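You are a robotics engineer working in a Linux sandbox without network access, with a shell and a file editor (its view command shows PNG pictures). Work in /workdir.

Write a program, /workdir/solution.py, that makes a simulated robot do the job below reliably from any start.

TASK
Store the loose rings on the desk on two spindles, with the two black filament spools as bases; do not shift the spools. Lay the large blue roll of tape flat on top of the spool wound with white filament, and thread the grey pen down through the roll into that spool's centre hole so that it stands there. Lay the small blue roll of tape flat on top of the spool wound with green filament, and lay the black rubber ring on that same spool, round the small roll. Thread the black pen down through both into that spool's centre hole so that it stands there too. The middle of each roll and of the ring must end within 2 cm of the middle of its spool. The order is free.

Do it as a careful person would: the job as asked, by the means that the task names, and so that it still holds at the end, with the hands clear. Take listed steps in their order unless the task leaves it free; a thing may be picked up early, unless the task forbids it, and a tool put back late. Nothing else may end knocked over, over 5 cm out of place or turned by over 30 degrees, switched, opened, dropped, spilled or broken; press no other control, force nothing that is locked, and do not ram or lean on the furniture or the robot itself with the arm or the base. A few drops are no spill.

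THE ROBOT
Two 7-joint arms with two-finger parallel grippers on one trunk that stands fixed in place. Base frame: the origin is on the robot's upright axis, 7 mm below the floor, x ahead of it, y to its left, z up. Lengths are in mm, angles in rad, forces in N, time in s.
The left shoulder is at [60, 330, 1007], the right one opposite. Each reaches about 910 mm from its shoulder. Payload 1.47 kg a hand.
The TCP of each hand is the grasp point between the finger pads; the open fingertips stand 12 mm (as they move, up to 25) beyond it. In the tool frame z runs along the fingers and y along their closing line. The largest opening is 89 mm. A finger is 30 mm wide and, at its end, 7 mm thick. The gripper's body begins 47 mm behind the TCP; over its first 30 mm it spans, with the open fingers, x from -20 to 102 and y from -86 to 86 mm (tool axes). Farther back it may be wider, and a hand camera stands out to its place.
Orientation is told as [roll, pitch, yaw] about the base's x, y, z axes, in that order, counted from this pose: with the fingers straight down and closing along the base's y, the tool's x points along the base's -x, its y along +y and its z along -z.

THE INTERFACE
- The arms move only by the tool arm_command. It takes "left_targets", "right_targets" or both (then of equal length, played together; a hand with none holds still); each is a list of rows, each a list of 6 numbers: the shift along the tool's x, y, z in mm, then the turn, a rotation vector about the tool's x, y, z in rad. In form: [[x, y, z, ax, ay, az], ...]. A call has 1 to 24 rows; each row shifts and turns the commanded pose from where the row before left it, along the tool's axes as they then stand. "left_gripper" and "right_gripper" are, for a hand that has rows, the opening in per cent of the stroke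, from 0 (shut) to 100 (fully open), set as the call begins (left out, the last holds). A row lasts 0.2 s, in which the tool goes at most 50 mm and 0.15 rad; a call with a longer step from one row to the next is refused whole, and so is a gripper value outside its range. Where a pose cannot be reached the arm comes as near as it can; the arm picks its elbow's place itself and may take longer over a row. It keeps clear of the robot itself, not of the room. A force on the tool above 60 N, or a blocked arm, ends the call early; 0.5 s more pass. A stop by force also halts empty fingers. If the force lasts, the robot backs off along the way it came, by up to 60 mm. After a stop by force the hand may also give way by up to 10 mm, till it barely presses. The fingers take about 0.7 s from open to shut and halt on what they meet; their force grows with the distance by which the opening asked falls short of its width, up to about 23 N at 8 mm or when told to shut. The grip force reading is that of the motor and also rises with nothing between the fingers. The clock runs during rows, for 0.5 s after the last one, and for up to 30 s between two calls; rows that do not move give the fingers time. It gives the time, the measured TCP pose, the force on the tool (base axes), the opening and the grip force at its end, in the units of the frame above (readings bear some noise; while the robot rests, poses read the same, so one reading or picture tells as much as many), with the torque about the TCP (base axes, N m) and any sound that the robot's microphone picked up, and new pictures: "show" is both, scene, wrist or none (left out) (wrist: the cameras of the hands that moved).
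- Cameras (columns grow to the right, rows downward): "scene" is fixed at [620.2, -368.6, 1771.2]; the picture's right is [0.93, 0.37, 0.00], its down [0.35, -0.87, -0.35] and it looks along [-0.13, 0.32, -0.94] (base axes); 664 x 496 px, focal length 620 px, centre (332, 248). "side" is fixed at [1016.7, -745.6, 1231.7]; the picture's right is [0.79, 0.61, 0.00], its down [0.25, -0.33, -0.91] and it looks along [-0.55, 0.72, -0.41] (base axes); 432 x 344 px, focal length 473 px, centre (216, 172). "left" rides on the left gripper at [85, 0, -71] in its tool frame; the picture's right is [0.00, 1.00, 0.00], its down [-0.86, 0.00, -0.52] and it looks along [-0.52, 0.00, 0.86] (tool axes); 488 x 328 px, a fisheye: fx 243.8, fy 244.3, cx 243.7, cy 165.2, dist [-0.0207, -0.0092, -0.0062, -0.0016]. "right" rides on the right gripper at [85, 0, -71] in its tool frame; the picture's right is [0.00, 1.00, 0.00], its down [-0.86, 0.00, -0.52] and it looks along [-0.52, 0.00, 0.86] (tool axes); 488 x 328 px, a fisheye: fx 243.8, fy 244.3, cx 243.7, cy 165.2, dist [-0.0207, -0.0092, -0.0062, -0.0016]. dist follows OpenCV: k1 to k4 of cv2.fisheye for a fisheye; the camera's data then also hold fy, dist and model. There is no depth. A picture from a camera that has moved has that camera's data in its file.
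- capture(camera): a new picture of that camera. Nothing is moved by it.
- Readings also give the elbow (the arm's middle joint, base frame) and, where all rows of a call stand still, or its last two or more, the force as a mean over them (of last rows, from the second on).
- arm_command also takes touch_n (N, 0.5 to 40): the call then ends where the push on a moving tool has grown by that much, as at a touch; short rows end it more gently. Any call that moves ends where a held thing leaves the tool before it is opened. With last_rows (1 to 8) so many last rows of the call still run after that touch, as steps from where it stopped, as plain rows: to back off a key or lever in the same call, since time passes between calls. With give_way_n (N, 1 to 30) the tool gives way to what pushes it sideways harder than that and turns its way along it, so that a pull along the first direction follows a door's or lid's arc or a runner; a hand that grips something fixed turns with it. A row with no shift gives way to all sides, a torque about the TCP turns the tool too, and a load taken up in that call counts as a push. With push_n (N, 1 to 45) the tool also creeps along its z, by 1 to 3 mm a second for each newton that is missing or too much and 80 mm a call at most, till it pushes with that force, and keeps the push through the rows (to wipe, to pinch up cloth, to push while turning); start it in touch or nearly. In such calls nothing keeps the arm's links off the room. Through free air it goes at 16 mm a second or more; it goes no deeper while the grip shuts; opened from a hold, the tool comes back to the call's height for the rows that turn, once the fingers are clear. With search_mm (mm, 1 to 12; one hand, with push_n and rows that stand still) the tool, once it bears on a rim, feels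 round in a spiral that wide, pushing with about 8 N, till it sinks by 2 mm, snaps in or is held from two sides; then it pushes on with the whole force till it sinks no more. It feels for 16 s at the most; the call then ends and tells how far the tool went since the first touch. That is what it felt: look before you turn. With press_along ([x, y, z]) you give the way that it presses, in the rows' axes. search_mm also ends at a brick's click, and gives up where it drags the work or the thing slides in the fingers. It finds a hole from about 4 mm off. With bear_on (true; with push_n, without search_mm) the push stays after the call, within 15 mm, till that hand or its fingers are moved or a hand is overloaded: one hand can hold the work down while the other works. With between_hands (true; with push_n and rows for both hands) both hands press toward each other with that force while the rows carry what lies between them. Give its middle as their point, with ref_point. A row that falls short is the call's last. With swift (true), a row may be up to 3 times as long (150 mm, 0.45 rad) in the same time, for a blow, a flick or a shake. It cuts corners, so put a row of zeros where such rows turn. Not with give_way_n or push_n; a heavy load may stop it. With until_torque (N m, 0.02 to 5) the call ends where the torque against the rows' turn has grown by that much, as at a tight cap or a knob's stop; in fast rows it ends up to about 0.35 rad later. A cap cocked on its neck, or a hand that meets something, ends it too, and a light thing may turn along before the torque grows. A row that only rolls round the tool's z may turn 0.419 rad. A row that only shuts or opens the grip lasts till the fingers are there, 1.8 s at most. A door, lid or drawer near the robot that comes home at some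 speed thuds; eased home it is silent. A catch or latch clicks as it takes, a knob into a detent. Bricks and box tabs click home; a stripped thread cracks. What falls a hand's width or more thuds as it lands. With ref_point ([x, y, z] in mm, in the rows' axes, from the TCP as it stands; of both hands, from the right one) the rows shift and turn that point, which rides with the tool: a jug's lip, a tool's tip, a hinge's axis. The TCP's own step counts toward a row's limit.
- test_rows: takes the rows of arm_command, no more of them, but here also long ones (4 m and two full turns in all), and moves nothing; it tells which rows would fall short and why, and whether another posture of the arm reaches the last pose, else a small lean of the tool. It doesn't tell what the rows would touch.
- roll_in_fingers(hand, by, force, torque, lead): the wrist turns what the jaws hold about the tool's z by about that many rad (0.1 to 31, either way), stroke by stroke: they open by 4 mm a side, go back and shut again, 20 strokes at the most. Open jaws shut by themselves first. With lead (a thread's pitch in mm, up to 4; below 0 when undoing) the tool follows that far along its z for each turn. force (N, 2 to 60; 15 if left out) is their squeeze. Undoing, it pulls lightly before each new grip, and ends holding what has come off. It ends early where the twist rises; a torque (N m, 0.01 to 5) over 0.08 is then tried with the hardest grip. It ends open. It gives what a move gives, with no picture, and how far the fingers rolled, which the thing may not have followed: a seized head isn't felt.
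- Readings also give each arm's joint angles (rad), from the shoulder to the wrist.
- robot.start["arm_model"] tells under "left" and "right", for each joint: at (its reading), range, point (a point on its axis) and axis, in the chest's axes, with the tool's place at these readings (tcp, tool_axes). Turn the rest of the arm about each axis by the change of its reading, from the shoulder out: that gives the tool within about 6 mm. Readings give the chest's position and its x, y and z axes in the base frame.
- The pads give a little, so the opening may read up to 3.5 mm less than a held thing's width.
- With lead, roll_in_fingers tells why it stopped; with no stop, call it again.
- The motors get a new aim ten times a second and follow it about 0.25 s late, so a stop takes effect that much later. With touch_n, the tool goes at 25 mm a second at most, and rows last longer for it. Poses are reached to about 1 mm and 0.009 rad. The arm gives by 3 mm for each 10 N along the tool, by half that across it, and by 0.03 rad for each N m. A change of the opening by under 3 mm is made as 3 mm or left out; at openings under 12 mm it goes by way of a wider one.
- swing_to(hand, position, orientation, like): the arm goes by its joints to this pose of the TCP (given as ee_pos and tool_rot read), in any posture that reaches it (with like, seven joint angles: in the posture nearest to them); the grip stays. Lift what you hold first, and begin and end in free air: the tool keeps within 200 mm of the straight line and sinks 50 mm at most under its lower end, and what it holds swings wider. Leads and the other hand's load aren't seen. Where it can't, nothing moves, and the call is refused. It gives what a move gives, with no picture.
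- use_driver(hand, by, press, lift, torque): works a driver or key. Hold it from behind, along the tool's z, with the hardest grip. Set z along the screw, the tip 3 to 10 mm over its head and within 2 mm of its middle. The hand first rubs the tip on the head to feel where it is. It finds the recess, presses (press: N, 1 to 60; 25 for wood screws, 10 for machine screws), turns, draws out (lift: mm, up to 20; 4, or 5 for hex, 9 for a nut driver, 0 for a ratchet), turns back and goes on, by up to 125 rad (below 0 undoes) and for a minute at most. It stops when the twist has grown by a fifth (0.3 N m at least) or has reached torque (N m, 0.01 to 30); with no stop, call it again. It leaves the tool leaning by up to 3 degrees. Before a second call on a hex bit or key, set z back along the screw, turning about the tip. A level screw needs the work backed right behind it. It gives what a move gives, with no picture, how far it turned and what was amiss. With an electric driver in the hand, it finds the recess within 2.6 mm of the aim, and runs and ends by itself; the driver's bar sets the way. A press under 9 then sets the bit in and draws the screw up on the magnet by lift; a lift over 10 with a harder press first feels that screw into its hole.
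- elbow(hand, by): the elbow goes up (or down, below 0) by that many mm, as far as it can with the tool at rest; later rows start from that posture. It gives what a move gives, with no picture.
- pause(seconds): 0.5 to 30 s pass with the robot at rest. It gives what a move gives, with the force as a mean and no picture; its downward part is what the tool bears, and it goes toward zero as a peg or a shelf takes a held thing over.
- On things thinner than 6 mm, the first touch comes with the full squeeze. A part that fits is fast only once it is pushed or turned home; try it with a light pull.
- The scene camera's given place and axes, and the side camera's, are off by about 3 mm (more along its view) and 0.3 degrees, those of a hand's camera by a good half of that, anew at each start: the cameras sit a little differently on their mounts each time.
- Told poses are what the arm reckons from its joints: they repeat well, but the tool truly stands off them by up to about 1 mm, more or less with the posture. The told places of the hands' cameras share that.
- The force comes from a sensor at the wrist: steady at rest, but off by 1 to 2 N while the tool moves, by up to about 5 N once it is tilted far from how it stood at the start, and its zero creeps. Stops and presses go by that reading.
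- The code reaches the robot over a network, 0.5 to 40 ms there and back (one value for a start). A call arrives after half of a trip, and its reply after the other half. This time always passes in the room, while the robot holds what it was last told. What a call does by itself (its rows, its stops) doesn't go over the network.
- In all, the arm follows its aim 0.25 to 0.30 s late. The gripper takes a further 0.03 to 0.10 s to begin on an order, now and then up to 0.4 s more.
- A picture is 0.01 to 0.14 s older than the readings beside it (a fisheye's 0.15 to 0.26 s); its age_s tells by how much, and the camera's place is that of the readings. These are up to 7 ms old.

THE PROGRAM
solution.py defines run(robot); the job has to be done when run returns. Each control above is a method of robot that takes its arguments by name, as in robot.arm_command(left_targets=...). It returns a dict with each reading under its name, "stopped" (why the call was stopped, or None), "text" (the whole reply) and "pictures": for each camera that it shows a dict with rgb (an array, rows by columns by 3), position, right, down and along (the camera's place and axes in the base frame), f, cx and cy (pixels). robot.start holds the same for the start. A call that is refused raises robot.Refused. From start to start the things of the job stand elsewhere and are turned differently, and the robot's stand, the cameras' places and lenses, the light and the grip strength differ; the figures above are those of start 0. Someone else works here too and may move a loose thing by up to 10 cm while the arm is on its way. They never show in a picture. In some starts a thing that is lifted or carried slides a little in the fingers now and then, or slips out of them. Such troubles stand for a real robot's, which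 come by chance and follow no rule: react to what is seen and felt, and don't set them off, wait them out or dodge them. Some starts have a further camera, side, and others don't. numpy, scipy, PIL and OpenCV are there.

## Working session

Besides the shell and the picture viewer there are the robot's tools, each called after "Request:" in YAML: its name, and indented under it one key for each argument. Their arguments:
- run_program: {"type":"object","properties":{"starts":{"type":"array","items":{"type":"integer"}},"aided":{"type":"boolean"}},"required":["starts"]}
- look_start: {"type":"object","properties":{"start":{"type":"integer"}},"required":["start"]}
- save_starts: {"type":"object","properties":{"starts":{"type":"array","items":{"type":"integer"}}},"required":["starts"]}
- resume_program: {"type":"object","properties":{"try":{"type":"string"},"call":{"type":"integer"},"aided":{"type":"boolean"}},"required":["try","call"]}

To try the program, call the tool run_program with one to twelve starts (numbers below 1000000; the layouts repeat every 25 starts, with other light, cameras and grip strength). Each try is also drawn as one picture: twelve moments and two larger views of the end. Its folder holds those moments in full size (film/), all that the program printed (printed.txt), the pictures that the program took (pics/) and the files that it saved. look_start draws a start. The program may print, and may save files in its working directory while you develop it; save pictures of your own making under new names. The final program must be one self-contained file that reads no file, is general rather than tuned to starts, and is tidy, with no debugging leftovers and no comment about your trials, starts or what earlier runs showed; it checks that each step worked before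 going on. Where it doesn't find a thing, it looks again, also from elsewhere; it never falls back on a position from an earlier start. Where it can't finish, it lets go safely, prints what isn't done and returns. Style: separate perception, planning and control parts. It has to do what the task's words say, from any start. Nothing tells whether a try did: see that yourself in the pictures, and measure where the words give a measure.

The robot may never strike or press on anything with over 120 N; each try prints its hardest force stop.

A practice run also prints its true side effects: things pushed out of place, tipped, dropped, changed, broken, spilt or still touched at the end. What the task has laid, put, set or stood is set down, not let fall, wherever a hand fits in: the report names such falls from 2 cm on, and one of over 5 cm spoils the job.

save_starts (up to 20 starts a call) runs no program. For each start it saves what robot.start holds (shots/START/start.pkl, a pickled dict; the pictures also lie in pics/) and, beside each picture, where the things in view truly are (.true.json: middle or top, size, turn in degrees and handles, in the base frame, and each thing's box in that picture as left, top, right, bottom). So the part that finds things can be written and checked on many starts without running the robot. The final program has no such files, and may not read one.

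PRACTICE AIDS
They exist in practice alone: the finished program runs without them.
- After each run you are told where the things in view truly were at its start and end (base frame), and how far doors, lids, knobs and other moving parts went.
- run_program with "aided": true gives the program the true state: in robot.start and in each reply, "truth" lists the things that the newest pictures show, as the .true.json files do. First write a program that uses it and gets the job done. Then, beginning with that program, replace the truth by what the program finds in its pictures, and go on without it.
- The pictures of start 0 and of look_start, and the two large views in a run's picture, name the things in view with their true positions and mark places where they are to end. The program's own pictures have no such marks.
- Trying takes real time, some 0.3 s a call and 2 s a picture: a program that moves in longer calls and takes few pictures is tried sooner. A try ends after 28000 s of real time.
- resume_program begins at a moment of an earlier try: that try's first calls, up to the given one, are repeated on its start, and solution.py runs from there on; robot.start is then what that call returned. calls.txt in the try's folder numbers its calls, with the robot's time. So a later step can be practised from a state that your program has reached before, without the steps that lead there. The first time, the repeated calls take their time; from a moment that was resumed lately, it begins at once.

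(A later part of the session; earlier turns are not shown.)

Request:
run_program:
  starts: [27,28,30,31,32,33,34,35]
  aided: true

```text
start 27: the program ran to its end; ended at 206 s after 154 calls; force stops 0; side effects: ball stand was let fall 3 cm into its place; picture: runs/023_start27/film.png
truly, at the start (base frame, mm): masking tape middle [653.0, 148.0, 758.0], turned -94.0 degrees; filament spool middle [621.0, -76.0, 765.0], turned 48.0 degrees; pen middle [443.0, -73.0, 750.0], turned 54.0 degrees; insulating tape middle [574.0, 43.0, 755.0], turned -134.0 degrees; filament spool middle [668.0, -276.0, 765.0], turned 104.0 degrees; ball stand middle [832.0, -142.0, 755.0], turned -152.0 degrees; pen middle [536.0, -409.0, 750.0], turned -87.0 degrees; flannel shirt middle [437.0, 551.0, 1445.0], turned -52.0 degrees; checked shirt middle [265.0, 784.0, 1424.0], turned -52.0 degrees
truly, at the end (base frame, mm): masking tape middle [653.0, 148.0, 758.0], turned -94.0 degrees; filament spool middle [621.0, -76.0, 765.0], turned 48.0 degrees; pen middle [680.0, -172.0, 750.0], turned -134.0 degrees; insulating tape middle [677.0, -284.0, 795.0], turned -147.0 degrees; filament spool middle [668.0, -276.0, 765.0], turned 104.0 degrees; ball stand middle [644.0, -213.0, 785.0], turned -149.0 degrees; pen middle [600.0, 59.0, 750.0], turned -60.0 degrees; flannel shirt middle [437.0, 551.0, 1445.0], turned -52.0 degrees
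truly, parts that move: keyboard one key slides from 0 (shut) to 3 (open) mm: -0 at the start, -0 to -0 on the way, -0 at the end; keyboard letter q key slides from 0 (shut) to 3 (open) mm: -0 at the start, -0 to -0 on the way, -0 at the end; keyboard letter a key slides from 0 (shut) to 3 (open) mm: -0 at the start, -0 to -0 on the way, -0 at the end; keyboard esc key slides from 0 (shut) to 3 (open) mm: -0 at the start, -0 to -0 on the way, -0 at the end; keyboard two key slides from 0 (shut) to 3 (open) mm: -0 at the start, -0 to -0 on the way, -0 at the end; keyboard letter z key slides from 0 (shut) to 3 (open) mm: -0 at the start, -0 to -0 on the way, -0 at the end; keyboard letter w key slides from 0 (shut) to 3 (open) mm: -0 at the start, -0 to -0 on the way, -0 at the end; keyboard letter s key slides from 0 (shut) to 3 (open) mm: -0 at the start, -0 to -0 on the way, -0 at the end
dropped black pen on large roll
dropped grey pen on white spool
dropped rubber ring on green spool

start 28: the program crashed; ended at 49 s after 33 calls; force stops 0; side effects: none; picture: runs/023_start28/film.png
truly, at the start (base frame, mm): masking tape middle [614.0, 327.0, 750.0], turned 141.0 degrees; filament spool middle [586.0, 24.0, 757.0], turned -41.0 degrees; pen middle [375.0, -11.0, 742.0], turned -122.0 degrees; insulating tape middle [499.0, 177.0, 747.0], turned 15.0 degrees; filament spool middle [588.0, -201.0, 757.0], turned 45.0 degrees; ball stand middle [806.0, 18.0, 747.0], turned -41.0 degrees; pen middle [368.0, 56.0, 742.0], turned 42.0 degrees; keyboard esc key middle [724.0, -279.0, 752.0], slid to -0.0 (shut 0.0, open 3.0); keyboard letter z key middle [748.0, -273.0, 752.0], slid to -0.0 (shut 0.0, open 3.0); keyboard letter a key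 middle [755.0, -253.0, 752.0], slid to -0.0 (shut 0.0, open 3.0); keyboard letter q key middle [765.0, -235.0, 752.0], slid to -0.0 (shut 0.0, open 3.0); keyboard letter x key middle [762.0, -286.0, 752.0], slid to -0.0 (shut 0.0, open 3.0); keyboard one key middle [773.0, -216.0, 752.0], slid to -0.0 (shut 0.0, open 3.0); keyboard letter s key middle [769.0, -267.0, 752.0], slid to -0.0 (shut 0.0, open 3.0); keyboard letter w key middle [779.0, -249.0, 752.0], slid to -0.0 (shut 0.0, open 3.0); keyboard letter c key middle [776.0, -300.0, 752.0], slid to -0.0 (shut 0.0, open 3.0)
truly, at the end (base frame, mm): masking tape middle [614.0, 327.0, 750.0], turned 141.0 degrees; filament spool middle [586.0, 24.0, 757.0], turned -41.0 degrees; pen middle [375.0, -11.0, 742.0], turned -122.0 degrees; insulating tape middle [499.0, 177.0, 747.0], turned 15.0 degrees; filament spool middle [588.0, -201.0, 757.0], turned 45.0 degrees; ball stand middle [806.0, 18.0, 747.0], turned -41.0 degrees; pen middle [781.0, 3.0, 762.0], turned 130.0 degrees; rubber stress toy middle [743.0, 152.0, 763.0], turned -41.0 degrees; computer middle [951.0, -82.0, 761.0], turned -41.0 degrees; computer power button middle [954.0, -124.0, 788.0], slid to -0.0 (shut 0.0, open 2.0); keyboard one key middle [773.0, -216.0, 752.0], slid to -0.0 (shut 0.0, open 3.0); keyboard two key middle [787.0, -229.0, 752.0], slid to -0.0 (shut 0.0, open 3.0); keyboard letter q key middle [765.0, -235.0, 752.0], slid to -0.0 (shut 0.0, open 3.0); keyboard three key middle [801.0, -243.0, 752.0], slid to -0.0 (shut 0.0, open 3.0); keyboard letter w key middle [779.0, -249.0, 752.0], slid to -0.0 (shut 0.0, open 3.0); keyboard letter a key middle [755.0, -253.0, 752.0], slid to -0.0 (shut 0.0, open 3.0)
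truly, parts that move: keyboard esc key slides from 0 (shut) to 3 (open) mm: -0 at the start, -0 to -0 on the way, -0 at the end; keyboard letter z key slides from 0 (shut) to 3 (open) mm: -0 at the start, -0 to -0 on the way, -0 at the end; keyboard letter a key slides from 0 (shut) to 3 (open) mm: -0 at the start, -0 to -0 on the way, -0 at the end; keyboard letter q key slides from 0 (shut) to 3 (open) mm: -0 at the start, -0 to -0 on the way, -0 at the end; keyboard letter x key slides from 0 (shut) to 3 (open) mm: -0 at the start, -0 to -0 on the way, -0 at the end; keyboard one key slides from 0 (shut) to 3 (open) mm: -0 at the start, -0 to -0 on the way, -0 at the end; keyboard letter s key slides from 0 (shut) to 3 (open) mm: -0 at the start, -0 to -0 on the way, -0 at the end; keyboard letter w key slides from 0 (shut) to 3 (open) mm: -0 at the start, -0 to -0 on the way, -0 at the end
dropped black pen on rubber ring
Traceback (most recent call last):
  File "solution.py", line 1662, in run
    try: _run(r)
         ~~~~^^^
  File "solution.py", line 1618, in run
    Job(robot).run()
    ~~~~~~~~~~~~~~^^
  File "solution.py", line 1694, in _collect
    shoot(); W.note(replace(W.things[p[0]],centre=W.things[p[1]].centre))
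    ~~~~~^^
  File "solution.py", line 1692, in shoot
    for v in range(3): self.look_at(W.things[p[1]].centre,((.4,),(.6,),(.1,.4))[v],310.,v)
                       ~~~~~~~~~~~~^^^^^^^^^^^^^^^^^^^^^^^^^^^^^^^^^^^^^^^^^^^^^^^^^^^^^^^
  File "solution.py", line 1417, in look_at
    raise Setback("no hand camera can be brought there")
<run_path>.Setback: no hand camera can be brought there

start 30: the program ran to its end; ended at 190 s after 137 calls; force stops 0; side effects: none; picture: runs/023_start30/film.png
truly, at the start (base frame, mm): masking tape middle [588.0, 158.0, 753.0], turned -114.0 degrees; filament spool middle [586.0, -67.0, 761.0], turned -46.0 degrees; pen middle [383.0, -64.0, 745.0], turned 170.0 degrees; insulating tape middle [459.0, 64.0, 750.0], turned 142.0 degrees; filament spool middle [581.0, -334.0, 761.0], turned -27.0 degrees; ball stand middle [786.0, -87.0, 751.0], turned 42.0 degrees; pen middle [514.0, -161.0, 745.0], turned 107.0 degrees; keyboard esc key middle [697.0, -380.0, 756.0], slid to -0.0 (shut 0.0, open 3.0); keyboard letter z key middle [721.0, -376.0, 756.0], slid to -0.0 (shut 0.0, open 3.0)
truly, at the end (base frame, mm): masking tape middle [588.0, 158.0, 753.0], turned -114.0 degrees; filament spool middle [586.0, -67.0, 761.0], turned -46.0 degrees; pen middle [560.0, -166.0, 745.0], turned 121.0 degrees; insulating tape middle [579.0, -341.0, 790.0], turned 97.0 degrees; filament spool middle [581.0, -334.0, 761.0], turned -27.0 degrees; ball stand middle [607.0, -296.0, 782.0], turned 22.0 degrees; pen middle [584.0, 124.0, 770.0], turned -145.0 degrees; flannel shirt middle [368.0, 587.0, 1440.0], turned -46.0 degrees
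truly, parts that move: keyboard esc key slides from 0 (shut) to 3 (open) mm: -0 at the start, -0 to -0 on the way, -0 at the end; keyboard letter z key slides from 0 (shut) to 3 (open) mm: -0 at the start, -0 to -0 on the way, -0 at the end; keyboard one key slides from 0 (shut) to 3 (open) mm: -0 at the start, -0 to -0 on the way, -0 at the end; keyboard letter q key slides from 0 (shut) to 3 (open) mm: -0 at the start, -0 to -0 on the way, -0 at the end; keyboard letter a key slides from 0 (shut) to 3 (open) mm: -0 at the start, -0 to -0 on the way, -0 at the end; keyboard two key slides from 0 (shut) to 3 (open) mm: -0 at the start, -0 to -0 on the way, -0 at the end; keyboard letter w key slides from 0 (shut) to 3 (open) mm: -0 at the start, -0 to -0 on the way, -0 at the end; keyboard letter x key slides from 0 (shut) to 3 (open) mm: -0 at the start, -0 to -0 on the way, -0 at the end
dropped black pen on large roll
dropped grey pen on white spool
dropped rubber ring on green spool

start 31: the program ran to its end; ended at 161 s after 121 calls; force stops 0; side effects: ball stand was let fall 3 cm into its place; picture: runs/023_start31/film.png
truly, at the start (base frame, mm): masking tape middle [664.0, 289.0, 746.0], turned -168.0 degrees; filament spool middle [616.0, 72.0, 753.0], turned 54.0 degrees; pen middle [327.0, 4.0, 738.0], turned -70.0 degrees; insulating tape middle [498.0, 147.0, 743.0], turned 21.0 degrees; filament spool middle [668.0, -126.0, 753.0], turned -102.0 degrees; ball stand middle [816.0, 61.0, 743.0], turned -39.0 degrees; pen middle [471.0, -22.0, 738.0], turned 32.0 degrees; rubber stress toy middle [750.0, 193.0, 759.0], turned -39.0 degrees; keyboard esc key middle [742.0, -238.0, 748.0], slid to -0.0 (shut 0.0,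 open 3.0); keyboard letter z key middle [765.0, -231.0, 748.0], slid to -0.0 (shut 0.0, open 3.0); keyboard letter a key middle [773.0, -212.0, 748.0], slid to -0.0 (shut 0.0, open 3.0)
truly, at the end (base frame, mm): masking tape middle [664.0, 289.0, 746.0], turned -168.0 degrees; filament spool middle [616.0, 72.0, 753.0], turned 54.0 degrees; pen middle [384.0, 8.0, 738.0], turned -54.0 degrees; insulating tape middle [666.0, -126.0, 783.0], turned -9.0 degrees; filament spool middle [668.0, -126.0, 753.0], turned -102.0 degrees; ball stand middle [638.0, -102.0, 775.0], turned -76.0 degrees; pen middle [660.0, 256.0, 763.0], turned 30.0 degrees; flannel shirt middle [305.0, 685.0, 1433.0], turned -40.0 degrees
truly, parts that move: keyboard esc key slides from 0 (shut) to 3 (open) mm: -0 at the start, -0 to -0 on the way, -0 at the end; keyboard letter z key slides from 0 (shut) to 3 (open) mm: -0 at the start, -0 to -0 on the way, -0 at the end; keyboard letter a key slides from 0 (shut) to 3 (open) mm: -0 at the start, -0 to -0 on the way, -0 at the end; keyboard letter q key slides from 0 (shut) to 3 (open) mm: -0 at the start, -0 to -0 on the way, -0 at the end; keyboard one key slides from 0 (shut) to 3 (open) mm: -0 at the start, -0 to -0 on the way, -0 at the end; keyboard two key slides from 0 (shut) to 3 (open) mm: -0 at the start, -0 to -0 on the way, -0 at the end; keyboard letter w key slides from 0 (shut) to 3 (open) mm: -0 at the start, -0 to -0 on the way, -0 at the end; keyboard letter s key slides from 0 (shut) to 3 (open) mm: -0 at the start, -0 to -0 on the way, -0 at the end
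dropped black pen on large roll
the grey pen slipped
dropped rubber ring on green spool

start 32: the program crashed; ended at 49 s after 33 calls; force stops 0; side effects: none; picture: runs/023_start32/film.png
truly, at the start (base frame, mm): masking tape middle [691.0, 175.0, 756.0], turned -46.0 degrees; filament spool middle [567.0, -61.0, 764.0], turned 55.0 degrees; pen middle [436.0, 30.0, 748.0], turned -133.0 degrees; insulating tape middle [527.0, 158.0, 753.0], turned 155.0 degrees; filament spool middle [620.0, -245.0, 764.0], turned -76.0 degrees; ball stand middle [806.0, -70.0, 754.0], turned -49.0 degrees; pen middle [423.0, -212.0, 748.0], turned 128.0 degrees; keyboard esc key middle [683.0, -352.0, 759.0], slid to -0.0 (shut 0.0, open 3.0); keyboard letter z key middle [707.0, -350.0, 759.0], slid to -0.0 (shut 0.0, open 3.0); keyboard letter a key middle [718.0, -331.0, 759.0], slid to -0.0 (shut 0.0, open 3.0); rubber stress toy middle [763.0, 71.0, 770.0], turned -49.0 degrees; keyboard letter q key middle [730.0, -315.0, 759.0], slid to -0.0 (shut 0.0, open 3.0)
truly, at the end (base frame, mm): masking tape middle [691.0, 175.0, 756.0], turned -46.0 degrees; filament spool middle [567.0, -61.0, 764.0], turned 55.0 degrees; pen middle [436.0, 30.0, 748.0], turned -133.0 degrees; insulating tape middle [527.0, 158.0, 753.0], turned 155.0 degrees; filament spool middle [620.0, -245.0, 764.0], turned -76.0 degrees; ball stand middle [806.0, -70.0, 754.0], turned -49.0 degrees; pen middle [735.0, -118.0, 748.0], turned -83.0 degrees; keyboard one key middle [740.0, -297.0, 759.0], slid to -0.0 (shut 0.0, open 3.0); keyboard letter q key middle [730.0, -315.0, 759.0], slid to -0.0 (shut 0.0, open 3.0); keyboard two key middle [752.0, -312.0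, 759.0], slid to -0.0 (shut 0.0, open 3.0); keyboard letter a key middle [718.0, -331.0, 759.0], slid to -0.0 (shut 0.0, open 3.0); rubber stress toy middle [763.0, 71.0, 770.0], turned -49.0 degrees; keyboard letter w key middle [742.0, -330.0, 759.0], slid to -0.0 (shut 0.0, open 3.0); keyboard esc key middle [683.0, -352.0, 759.0], slid to -0.0 (shut 0.0, open 3.0); keyboard three key middle [764.0, -328.0, 759.0], slid to -0.0 (shut 0.0, open 3.0); keyboard letter z key middle [707.0, -350.0, 759.0], slid to -0.0 (shut 0.0, open 3.0)
truly, parts that move: keyboard esc key slides from 0 (shut) to 3 (open) mm: -0 at the start, -0 to -0 on the way, -0 at the end; keyboard letter z key slides from 0 (shut) to 3 (open) mm: -0 at the start, -0 to -0 on the way, -0 at the end; keyboard letter a key slides from 0 (shut) to 3 (open) mm: -0 at the start, -0 to -0 on the way, -0 at the end; keyboard letter q key slides from 0 (shut) to 3 (open) mm: -0 at the start, -0 to -0 on the way, -0 at the end; keyboard one key slides from 0 (shut) to 3 (open) mm: -0 at the start, -0 to -0 on the way, -0 at the end; keyboard two key slides from 0 (shut) to 3 (open) mm: -0 at the start, -0 to -0 on the way, -0 at the end; keyboard letter w key slides from 0 (shut) to 3 (open) mm: -0 at the start, -0 to -0 on the way, -0 at the end; keyboard letter s key slides from 0 (shut) to 3 (open) mm: -0 at the start, -0 to -0 on the way, -0 at the end
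dropped black pen on rubber ring
Traceback (most recent call last):
  File "solution.py", line 1662, in run
    try: _run(r)
         ~~~~^^^
  File "solution.py", line 1618, in run
    Job(robot).run()
    ~~~~~~~~~~~~~~^^
  File "solution.py", line 1694, in _collect
    shoot(); W.note(replace(W.things[p[0]],centre=W.things[p[1]].centre))
    ~~~~~^^
  File "solution.py", line 1692, in shoot
    for v in range(3): self.look_at(W.things[p[1]].centre,((.4,),(.6,),(.1,.4))[v],310.,v)
                       ~~~~~~~~~~~~^^^^^^^^^^^^^^^^^^^^^^^^^^^^^^^^^^^^^^^^^^^^^^^^^^^^^^^
  File "solution.py", line 1417, in look_at
    raise Setback("no hand camera can be brought there")
<run_path>.Setback: no hand camera can be brought there

start 33: the program ran to its end; ended at 208 s after 145 calls; force stops 0; side effects: none; picture: runs/023_start33/film.png
truly, at the start (base frame, mm): masking tape middle [686.0, 72.0, 760.0], turned -129.0 degrees; filament spool middle [595.0, -47.0, 768.0], turned 128.0 degrees; pen middle [307.0, -92.0, 752.0], turned 66.0 degrees; insulating tape middle [422.0, -37.0, 757.0], turned 30.0 degrees; filament spool middle [592.0, -338.0, 768.0], turned 159.0 degrees; ball stand middle [811.0, -152.0, 758.0], turned 11.0 degrees; pen middle [412.0, -160.0, 752.0], turned -160.0 degrees; rubber stress toy middle [755.0, -17.0, 774.0], turned -51.0 degrees
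truly, at the end (base frame, mm): masking tape middle [591.0, -73.0, 800.0], turned -147.0 degrees; filament spool middle [595.0, -47.0, 768.0], turned 128.0 degrees; pen middle [307.0, -92.0, 752.0], turned 66.0 degrees; insulating tape middle [592.0, -338.0, 797.0], turned -9.0 degrees; filament spool middle [592.0, -338.0, 768.0], turned 159.0 degrees; ball stand middle [584.0, -339.0, 798.0], turned -24.0 degrees; pen middle [526.0, -227.0, 782.0], turned -61.0 degrees; flannel shirt middle [420.0, 556.0, 1447.0], turned -51.0 degrees
truly, parts that move: keyboard one key slides from 0 (shut) to 3 (open) mm: -0 at the start, -0 to -0 on the way, -0 at the end; keyboard esc key slides from 0 (shut) to 3 (open) mm: -0 at the start, -0 to -0 on the way, -0 at the end; keyboard letter a key slides from 0 (shut) to 3 (open) mm: -0 at the start, -0 to -0 on the way, -0 at the end; keyboard letter q key slides from 0 (shut) to 3 (open) mm: -0 at the start, -0 to -0 on the way, -0 at the end; keyboard letter z key slides from 0 (shut) to 3 (open) mm: -0 at the start, -0 to -0 on the way, -0 at the end; keyboard letter s key slides from 0 (shut) to 3 (open) mm: -0 at the start, -0 to -0 on the way, -0 at the end; keyboard letter w key slides from 0 (shut) to 3 (open) mm: -0 at the start, -0 to -0 on the way, -0 at the end; keyboard two key slides from 0 (shut) to 3 (open) mm: -0 at the start, -0 to -0 on the way, -0 at the end
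dropped black pen on green spool
dropped large roll on white spool

start 34: the program crashed; ended at 56 s after 33 calls; force stops 0; side effects: none; picture: runs/023_start34/film.png
truly, at the start (base frame, mm): masking tape middle [613.0, 158.0, 754.0], turned 165.0 degrees; filament spool middle [602.0, -47.0, 761.0], turned -43.0 degrees; pen middle [375.0, -57.0, 746.0], turned 32.0 degrees; insulating tape middle [504.0, 59.0, 751.0], turned -109.0 degrees; filament spool middle [686.0, -182.0, 761.0], turned -108.0 degrees; ball stand middle [821.0, -62.0, 751.0], turned -43.0 degrees; pen middle [460.0, -124.0, 746.0], turned 84.0 degrees; flannel shirt middle [356.0, 596.0, 1441.0], turned -44.0 degrees; keyboard esc key middle [727.0, -355.0, 756.0], slid to -0.0 (shut 0.0, open 3.0)
truly, at the end (base frame, mm): masking tape middle [613.0, 158.0, 754.0], turned 165.0 degrees; filament spool middle [602.0, -47.0, 761.0], turned -43.0 degrees; pen middle [375.0, -57.0, 746.0], turned 32.0 degrees; insulating tape middle [504.0, 59.0, 751.0], turned -109.0 degrees; filament spool middle [686.0, -182.0, 761.0], turned -108.0 degrees; ball stand middle [821.0, -62.0, 751.0], turned -43.0 degrees; pen middle [819.0, -111.0, 766.0], turned 145.0 degrees; rubber stress toy middle [765.0, 74.0, 767.0], turned -43.0 degrees; computer middle [962.0, -168.0, 765.0], turned -43.0 degrees; keyboard one key middle [778.0, -294.0, 756.0], slid to -0.0 (shut 0.0, open 3.0); computer power button middle [963.0, -211.0, 792.0], slid to -0.0 (shut 0.0, open 2.0); keyboard two key middle [792.0, -309.0, 756.0], slid to -0.0 (shut 0.0, open 3.0); keyboard letter q key middle [769.0, -313.0, 756.0], slid to -0.0 (shut 0.0, open 3.0); keyboard three key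 middle [805.0, -323.0, 756.0], slid to -0.0 (shut 0.0, open 3.0); keyboard letter w key middle [783.0, -328.0, 756.0], slid to -0.0 (shut 0.0, open 3.0); keyboard letter a key middle [759.0, -331.0, 756.0], slid to -0.0 (shut 0.0, open 3.0)
truly, parts that move: keyboard esc key slides from 0 (shut) to 3 (open) mm: -0 at the start, -0 to -0 on the way, -0 at the end; keyboard one key slides from 0 (shut) to 3 (open) mm: -0 at the start, -0 to -0 on the way, -0 at the end; keyboard letter q key slides from 0 (shut) to 3 (open) mm: -0 at the start, -0 to -0 on the way, -0 at the end; keyboard two key slides from 0 (shut) to 3 (open) mm: -0 at the start, -0 to -0 on the way, -0 at the end; keyboard letter a key slides from 0 (shut) to 3 (open) mm: -0 at the start, -0 to -0 on the way, -0 at the end; keyboard letter w key slides from 0 (shut) to 3 (open) mm: -0 at the start, -0 to -0 on the way, -0 at the end; keyboard letter z key slides from 0 (shut) to 3 (open) mm: -0 at the start, -0 to -0 on the way, -0 at the end; keyboard three key slides from 0 (shut) to 3 (open) mm: -0 at the start, -0 to -0 on the way, -0 at the end
dropped black pen on rubber ring
Traceback (most recent call last):
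  File "solution.py", line 1662, in run
    try: _run(r)
         ~~~~^^^
  File "solution.py", line 1618, in run
    Job(robot).run()
    ~~~~~~~~~~~~~~^^
  File "solution.py", line 1694, in _collect
    shoot(); W.note(replace(W.things[p[0]],centre=W.things[p[1]].centre))
    ~~~~~^^
  File "solution.py", line 1692, in shoot
    for v in range(3): self.look_at(W.things[p[1]].centre,((.4,),(.6,),(.1,.4))[v],310.,v)
                       ~~~~~~~~~~~~^^^^^^^^^^^^^^^^^^^^^^^^^^^^^^^^^^^^^^^^^^^^^^^^^^^^^^^
  File "solution.py", line 1417, in look_at
    raise Setback("no hand camera can be brought there")
<run_path>.Setback: no hand camera can be brought there

start 35: the program crashed; ended at 136 s after 95 calls; force stops 0; side effects: none; picture: runs/023_start35/film.png
truly, at the start (base frame, mm): masking tape middle [694.0, 261.0, 759.0], turned 127.0 degrees; filament spool middle [635.0, 73.0, 767.0], turned -121.0 degrees; pen middle [443.0, 37.0, 751.0], turned -146.0 degrees; insulating tape middle [529.0, 182.0, 756.0], turned -166.0 degrees; filament spool middle [718.0, -102.0, 767.0], turned -119.0 degrees; ball stand middle [827.0, 30.0, 757.0], turned -39.0 degrees; pen middle [547.0, -104.0, 751.0], turned 30.0 degrees; keyboard esc key middle [755.0, -269.0, 762.0], slid to -0.0 (shut 0.0, open 3.0); keyboard letter z key middle [778.0, -262.0, 762.0], slid to -0.0 (shut 0.0, open 3.0); keyboard letter a key middle [785.0, -243.0, 762.0], slid to -0.0 (shut 0.0, open 3.0); keyboard letter q key middle [794.0, -224.0, 762.0], slid to -0.0 (shut 0.0, open 3.0); keyboard letter x key middle [792.0, -275.0, 762.0], slid to -0.0 (shut 0.0, open 3.0); keyboard one key middle [801.0, -205.0, 762.0], slid to -0.0 (shut 0.0, open 3.0);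 keyboard letter s key middle [799.0, -256.0, 762.0], slid to -0.0 (shut 0.0, open 3.0); keyboard letter w key middle [808.0, -237.0, 762.0], slid to -0.0 (shut 0.0, open 3.0); keyboard two key middle [815.0, -218.0, 762.0], slid to -0.0 (shut 0.0, open 3.0)
truly, at the end (base frame, mm): masking tape middle [694.0, 261.0, 759.0], turned 127.0 degrees; filament spool middle [635.0, 73.0, 767.0], turned -121.0 degrees; pen middle [739.0, -97.0, 791.0], turned -5.0 degrees; insulating tape middle [807.0, 46.0, 766.0], turned -39.0 degrees; filament spool middle [718.0, -102.0, 767.0], turned -119.0 degrees; ball stand middle [827.0, 30.0, 757.0], turned -39.0 degrees; pen middle [626.0, 71.0, 791.0], turned 25.0 degrees; rubber stress toy middle [760.0, 162.0, 773.0], turned -39.0 degrees; computer middle [975.0, -65.0, 771.0], turned -39.0 degrees; computer power button middle [979.0, -107.0, 797.0], slid to -0.0 (shut 0.0, open 2.0); keyboard one key middle [801.0, -205.0, 762.0], slid to -0.0 (shut 0.0, open 3.0); keyboard two key middle [815.0, -218.0, 762.0], slid to -0.0 (shut 0.0, open 3.0); keyboard letter q key middle [794.0, -224.0, 762.0], slid to -0.0 (shut 0.0, open 3.0); computer cord middle [1060.0, 7.0, 758.0]; keyboard three key middle [830.0, -231.0, 762.0], slid to -0.0 (shut 0.0, open 3.0); computer plug middle [1101.0, 35.0, 817.0], turned -39.0 degrees
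truly, parts that move: keyboard esc key slides from 0 (shut) to 3 (open) mm: -0 at the start, -0 to -0 on the way, -0 at the end; keyboard letter z key slides from 0 (shut) to 3 (open) mm: -0 at the start, -0 to -0 on the way, -0 at the end; keyboard letter a key slides from 0 (shut) to 3 (open) mm: -0 at the start, -0 to -0 on the way, -0 at the end; keyboard letter q key slides from 0 (shut) to 3 (open) mm: -0 at the start, -0 to -0 on the way, -0 at the end; keyboard letter x key slides from 0 (shut) to 3 (open) mm: -0 at the start, -0 to -0 on the way, -0 at the end; keyboard one key slides from 0 (shut) to 3 (open) mm: -0 at the start, -0 to -0 on the way, -0 at the end; keyboard letter s key slides from 0 (shut) to 3 (open) mm: -0 at the start, -0 to -0 on the way, -0 at the end; keyboard letter w key slides from 0 (shut) to 3 (open) mm: -0 at the start, -0 to -0 on the way, -0 at the end
dropped grey pen on green spool
dropped black pen on white spool
dropped small roll on rubber ring
Traceback (most recent call last):
  File "solution.py", line 1662, in run
    try: _run(r)
         ~~~~^^^
  File "solution.py", line 1618, in run
    Job(robot).run()
    ~~~~~~~~~~~~~~^^
  File "solution.py", line 1694, in _collect
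    shoot(); W.note(replace(W.things[p[0]],centre=W.things[p[1]].centre))
    ~~~~~^^
  File "solution.py", line 1692, in shoot
    for v in range(3): self.look_at(W.things[p[1]].centre,((.4,),(.6,),(.1,.4))[v],310.,v)
                       ~~~~~~~~~~~~^^^^^^^^^^^^^^^^^^^^^^^^^^^^^^^^^^^^^^^^^^^^^^^^^^^^^^^
  File "solution.py", line 1417, in look_at
    raise Setback("no hand camera can be brought there")
<run_path>.Setback: no hand camera can be brought there
```

```bash
cd /workdir && ls && wc -l src/* && cat dev/build.sh && cat src/0_model.py
```

```text
__pycache__
dev
pics
runs
shots
solution.py
src
start0
  299 src/0_model.py
  460 src/1_perception.py
  467 src/2_planning.py
  109 src/3_control.py
  283 src/4_job.py
 1618 total
#!/bin/sh
cd /workdir
cat src/0_model.py src/1_perception.py src/2_planning.py src/3_control.py src/4_job.py > solution.py
[ "$1" = final ] || cat dev/rec.py >> solution.py
python3 -m py_compile solution.py
"""Stores two rolls of tape and a rubber ring on two filament spools, with a pen as each spindle.

The parts, in order: the model of the workplace, perception, planning, control and the job.
Lengths are in mm and angles in rad; a pose is a 4 x 4 matrix in the base frame.
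"""
from contextlib import suppress
from dataclasses import dataclass, field, replace
from functools import lru_cache
from itertools import chain, product

import cv2
import numpy as np
from scipy import ndimage
from scipy.spatial.distance import cdist
from scipy.spatial.transform import Rotation

# ======================================================================================
# Model of the workplace
# ======================================================================================

HANDS = ("left", "right")
UP = np.array([0.0, 0.0, 1.0])
LEVEL = np.array([1.0, 1.0, 0.0])
TCP = np.zeros(3)
FINGERS_DOWN = np.diag([-1.0, 1.0, -1.0])
FULL_OPENING = 89.0
FINGER_WIDTH = 30.0
CAMERA_PLACE = np.array([85.0, 0.0, -71.0])


@dataclass(frozen=True)
class Shape:
    """A round body: the radii of its bore and its outside, its length, its edges' radius."""
    inner: float
    outer: float
    length: float
    rounding: float = 0.0


WHITE_SPOOL, GREEN_SPOOL = "white spool", "green spool"
LARGE_ROLL, SMALL_ROLL, RING = "large roll", "small roll", "rubber ring"
GREY_PEN, BLACK_PEN, TOY = "grey pen", "black pen", "red toy"
SPOOLS = (WHITE_SPOOL, GREEN_SPOOL)
ROLLS = (LARGE_ROLL, SMALL_ROLL)
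PENS = (GREY_PEN, BLACK_PEN)
SPOOL_SHAPE = Shape(15.5, 59.5, 40.0)
PEN_SHAPE = Shape(0.0, 4.6, 140.0)
SHAPES = {
    WHITE_SPOOL: SPOOL_SHAPE, GREEN_SPOOL: SPOOL_SHAPE, GREY_PEN: PEN_SHAPE, BLACK_PEN: PEN_SHAPE,
    LARGE_ROLL: Shape(38.0, 56.0, 25.0), SMALL_ROLL: Shape(17.0, 31.0, 19.0),
    RING: Shape(49.4, 68.6, 19.2, 9.6), TOY: Shape(0.0, 30.0, 54.0),
}
# What goes on which spool, in working order: the pens come last, as they stand in the way.
BASE_OF = {SMALL_ROLL: GREEN_SPOOL, RING: GREEN_SPOOL, LARGE_ROLL: WHITE_SPOOL,
           BLACK_PEN: GREEN_SPOOL, GREY_PEN: WHITE_SPOOL}
CENTRED = 15.0
# The share by which a grip shortens the rubber ring along the closing line.
RING_SQUASH = 0.08

USUAL_DESK_HEIGHT = 740.0
DESK_DEPTH = 550.0
WORK_AREA_LENGTH = 500.0
# Keep-out boxes round the fittings, in the frame of the desk as it is found in the pictures:
# along the desk from its free end, forward from its back edge, up from its top.
KEEP_OUT = {
    "wall": ((-3000, -3000, -800), (3000, -12, 2000)),
    "clothes": ((-3000, -100, 150), (-240, 45, 2000)),
    "keyboard": ((508, 335, 0), (850, 475, 20)),
    "computer": ((512, 70, 0), (670, 210, 55)),
    "monitor": ((580, 110, 50), (1300, 230, 520)),
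    "chair back": ((520, 780, -800), (1400, 1500, 400)),
}


class Setback(Exception):
    """A step did not work out; the job looks again and may try anew."""


class Slip(Setback):
    """A thing has left the fingers or no longer sits well in them."""


def unit(vectors):
    return vectors / np.maximum(np.linalg.norm(vectors, axis=-1, keepdims=True), 1e-9)


def turn(axis, angle):
    """The rotation matrix about a unit axis; several angles give several matrices."""
    x, y, z = axis
    cross = np.array([[0.0, -z, y], [z, 0.0, -x], [-y, x, 0.0]])
    angle = np.asarray(angle, float)[..., None, None]
    return np.eye(3) + np.sin(angle) * cross + (1 - np.cos(angle)) * (cross @ cross)


def angle_between(a, b):
    return float(np.arccos(np.clip(a @ b, -1.0, 1.0)))


def least_turn(a, b):
    """The smallest rotation that lays one axis along another, whichever way they point."""
    b = b if a @ b >= 0 else -b
    return turn(unit(np.cross(a, b)), angle_between(a, b))


def level_distance(a, b):
    return np.linalg.norm((a - b) * LEVEL, axis=-1)


def across(axis):
    """Two unit vectors that are square to the axis and to each other."""
    first = unit(np.cross(axis, [0.0, 1.0, 0.0] if abs(axis[2]) > 0.7 else UP))
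    return first, np.cross(axis, first)


def spokes(axis, count):
    """Unit vectors spread evenly round an axis."""
    first, second = across(axis)
    angles = np.arange(count)[:, None] * 2 * np.pi / count
    return np.cos(angles) * first + np.sin(angles) * second


def make_pose(rotation, position):
    pose = np.zeros(np.shape(rotation)[:-2] + (4, 4))
    pose[..., :3, :3], pose[..., :3, 3], pose[..., 3, 3] = rotation, position, 1.0
    return pose


def shifted(pose, shift):
    return make_pose(pose[..., :3, :3], pose[..., :3, 3] + shift)


def apply(pose, points):
    """Carries points (N x 3) out of a pose's frame; several poses give several sets."""
    return points @ np.swapaxes(pose[..., :3, :3], -1, -2) + pose[..., None, :3, 3]


def pose_step(start, end):
    """The shift and the rotation vector that lead from one pose to another, in the first's axes."""
    step = np.linalg.inv(start) @ end
    return step[:3, 3], Rotation.from_matrix(step[:3, :3]).as_rotvec()


def straight_line(start, end, stride, twist, pivot=TCP, eased=False):
    """Poses from start (left out) to end, in steps of at most stride mm of the pivot and twist rad."""
    to_pivot, from_pivot = make_pose(np.eye(3), pivot), make_pose(np.eye(3), -pivot)
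    shift, spin = pose_step(start @ to_pivot, end @ to_pivot)
    steps = max(np.linalg.norm(shift) / stride, np.linalg.norm(spin) / twist)
    rows = np.arange(max(1, int(np.ceil(steps))) + 2 * eased) + 1
    paces = np.minimum(np.minimum(rows, rows[::-1]), 3 if eased else 1)
    share = np.cumsum(paces)[:, None] / paces.sum()
    return start @ to_pivot @ make_pose(Rotation.from_rotvec(share * spin).as_matrix(), share * shift) @ from_pivot


@dataclass(frozen=True, eq=False)
class Thing:
    """A thing at a place. A held or standing pen's axis points from its foot to its head."""
    name: str
    centre: np.ndarray
    axis: np.ndarray

    @property
    def shape(self):
        return SHAPES[self.name]

    @property
    def top(self):
        return self.centre + self.axis * self.shape.length / 2

    @property
    def foot(self):
        return self.centre - self.axis * self.shape.length / 2

    @property
    def tilt(self):
        return float(np.arccos(min(1.0, abs(self.axis[2]))))

    @property
    def is_upright_pen(self):
        return self.name in PENS and self.tilt < 0.65

    def moved(self, pose):
        return Thing(self.name, pose[:3, :3] @ self.centre + pose[:3, 3], pose[:3, :3] @ self.axis)

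    def distance(self, points):
        """The distance of points from the surface, below zero inside."""
        shape, offset = self.shape, points - self.centre
        height = offset @ self.axis
        radius = np.sqrt(np.maximum(np.einsum("...i,...i", offset, offset) - height ** 2, 0.0))
        sideways = radius - shape.outer
        if shape.inner:
            sideways = np.maximum(sideways, shape.inner - radius)
        a, b = sideways + shape.rounding, np.abs(height) - shape.length / 2 + shape.rounding
        outside = np.hypot(np.maximum(a, 0.0), np.maximum(b, 0.0))
        return outside + np.minimum(np.maximum(a, b), 0.0) - shape.rounding

    def balls(self):
        """Centres and radii of balls that fill the thing."""
        shape = self.shape
        if not shape.inner:
            return np.linspace(self.foot, self.top, 15), np.full(15, shape.outer)
        centres = self.centre + spokes(self.axis, 24) * (shape.inner + shape.outer) / 2
        return centres, np.full(24, shape.length / 2)

    def takes_place_of(self, other):
        return (other.distance(self.balls()[0]) < 6.0).mean() > 0.4

    def rests_on(self, spool):
        return level_distance(self.centre, spool.centre) < spool.shape.outer and self.centre[2] > spool.top[2]


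@dataclass
class Desk:
    """The desk top: the back corner of its free end, and its axes (rows: along, forward, up)."""
    corner: np.ndarray
    axes: np.ndarray

    @property
    def height(self):
        return self.corner[2]

    def from_base(self, points):
        return (points - self.corner) @ self.axes.T

    def to_base(self, points):
        return np.asarray(points, float) @ self.axes + self.corner

    def inset(self, points):
        """How far inside the top's edges points lie."""
        along, forward, _ = np.moveaxis(self.from_base(points), -1, 0)
        return np.minimum(along, np.minimum(forward, DESK_DEPTH - forward))


@dataclass
class World:
    """What is known of the workplace at the moment."""
    desk: Desk
    things: dict = field(default_factory=dict)

    def note(self, thing):
        self.things[thing.name] = thing

    def others(self, *names):
        return [thing for name, thing in self.things.items() if name not in names]

    def set_desk_height(self, height):
        rise = UP * (height - self.desk.height)
        self.desk.corner = self.desk.corner + rise
        for thing in self.others():
            self.note(replace(thing, centre=thing.centre + rise))

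    def goal(self, name):
        """The thing as it is to end."""
        spool = self.things[BASE_OF[name]]
        rest = spool.foot if name in PENS else spool.top
        return Thing(name, rest + UP * SHAPES[name].length / 2, UP)

    def stack(self, spool):
        """A spool and what is on it."""
        return [self.things[spool], *(thing for thing in self.others(spool) if thing.rests_on(self.things[spool]))]

    def base_under(self, thing):
        """The name of the spool that a thing rests on, or None."""
        return next((spool.name for spool in self.others() if spool.name in SPOOLS and thing.rests_on(spool)), None)

    def is_stored(self, name):
        thing, spool = self.things[name], self.things[BASE_OF[name]]
        if name in PENS:
            return thing.is_upright_pen and thing.distance(spool.top) < spool.shape.inner
        return thing.rests_on(spool) and thing.tilt < 0.1 and level_distance(thing.centre, spool.centre) < CENTRED


def fingertip_reach(opening):
    """How far the fingertips stand beyond the TCP: they swing on links of 55 mm."""
    return float(np.sqrt(55.0 ** 2 - (opening / 2 - 9.0) ** 2) - 30.0)


@lru_cache(maxsize=None)
def hand_balls(opening):
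    """The hand's outline in the tool frame: centres, radii, and which belong to the fingers."""
    half, tip = opening / 2, fingertip_reach(opening)
    profile = ((0, 0), (7, 0), (7, 6), (12, 12), (12, 22), (13, 33), (16, 45))
    fingers = [(x, side * (half + out), tip - back, 0.0)
               for side, x, (out, back) in product((-1, 1), np.linspace(-15, 15, 5), profile)]
    knuckles = ((half + 20, tip - 55), (half + 28, tip - 62), (48 + 0.34 * opening, -34 - 0.32 * opening))
    rest = [(x, side * y, z, 8.0) for side, x, (y, z) in product((-1, 1), (-6, 6), knuckles)]
    for z, depth in zip(np.linspace(-57, -141, 7), np.linspace(19, 29, 7)):
        rest += [(x, y, z, 11.0) for x, y in product((-depth, depth), np.linspace(-42, 42, 7))]
        rest += [(0.0, y, z, 12.0) for y in (-42, 0, 42)]
    rest += [(-54, y, z, 7.0) for y, z in product((-12, 0, 12), np.linspace(-80, -116, 4))]
    rest += [(92, 0, -81, 21.0), (70, 0, -95, 10.0), (52, 0, -107, 10.0)]
    rest += [(0, 0, z, 52.0) for z in (-165, -205, -245)]
    balls = np.array(fingers + rest, float)
    return balls[:, :3], balls[:, 3], np.arange(len(balls)) < len(fingers)


def lowest_fingertip(pose, opening):
    centres, _, is_finger = hand_balls(opening)
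    tips = apply(pose, centres[is_finger])
    return tips[tips[:, 2].argmin()]
```

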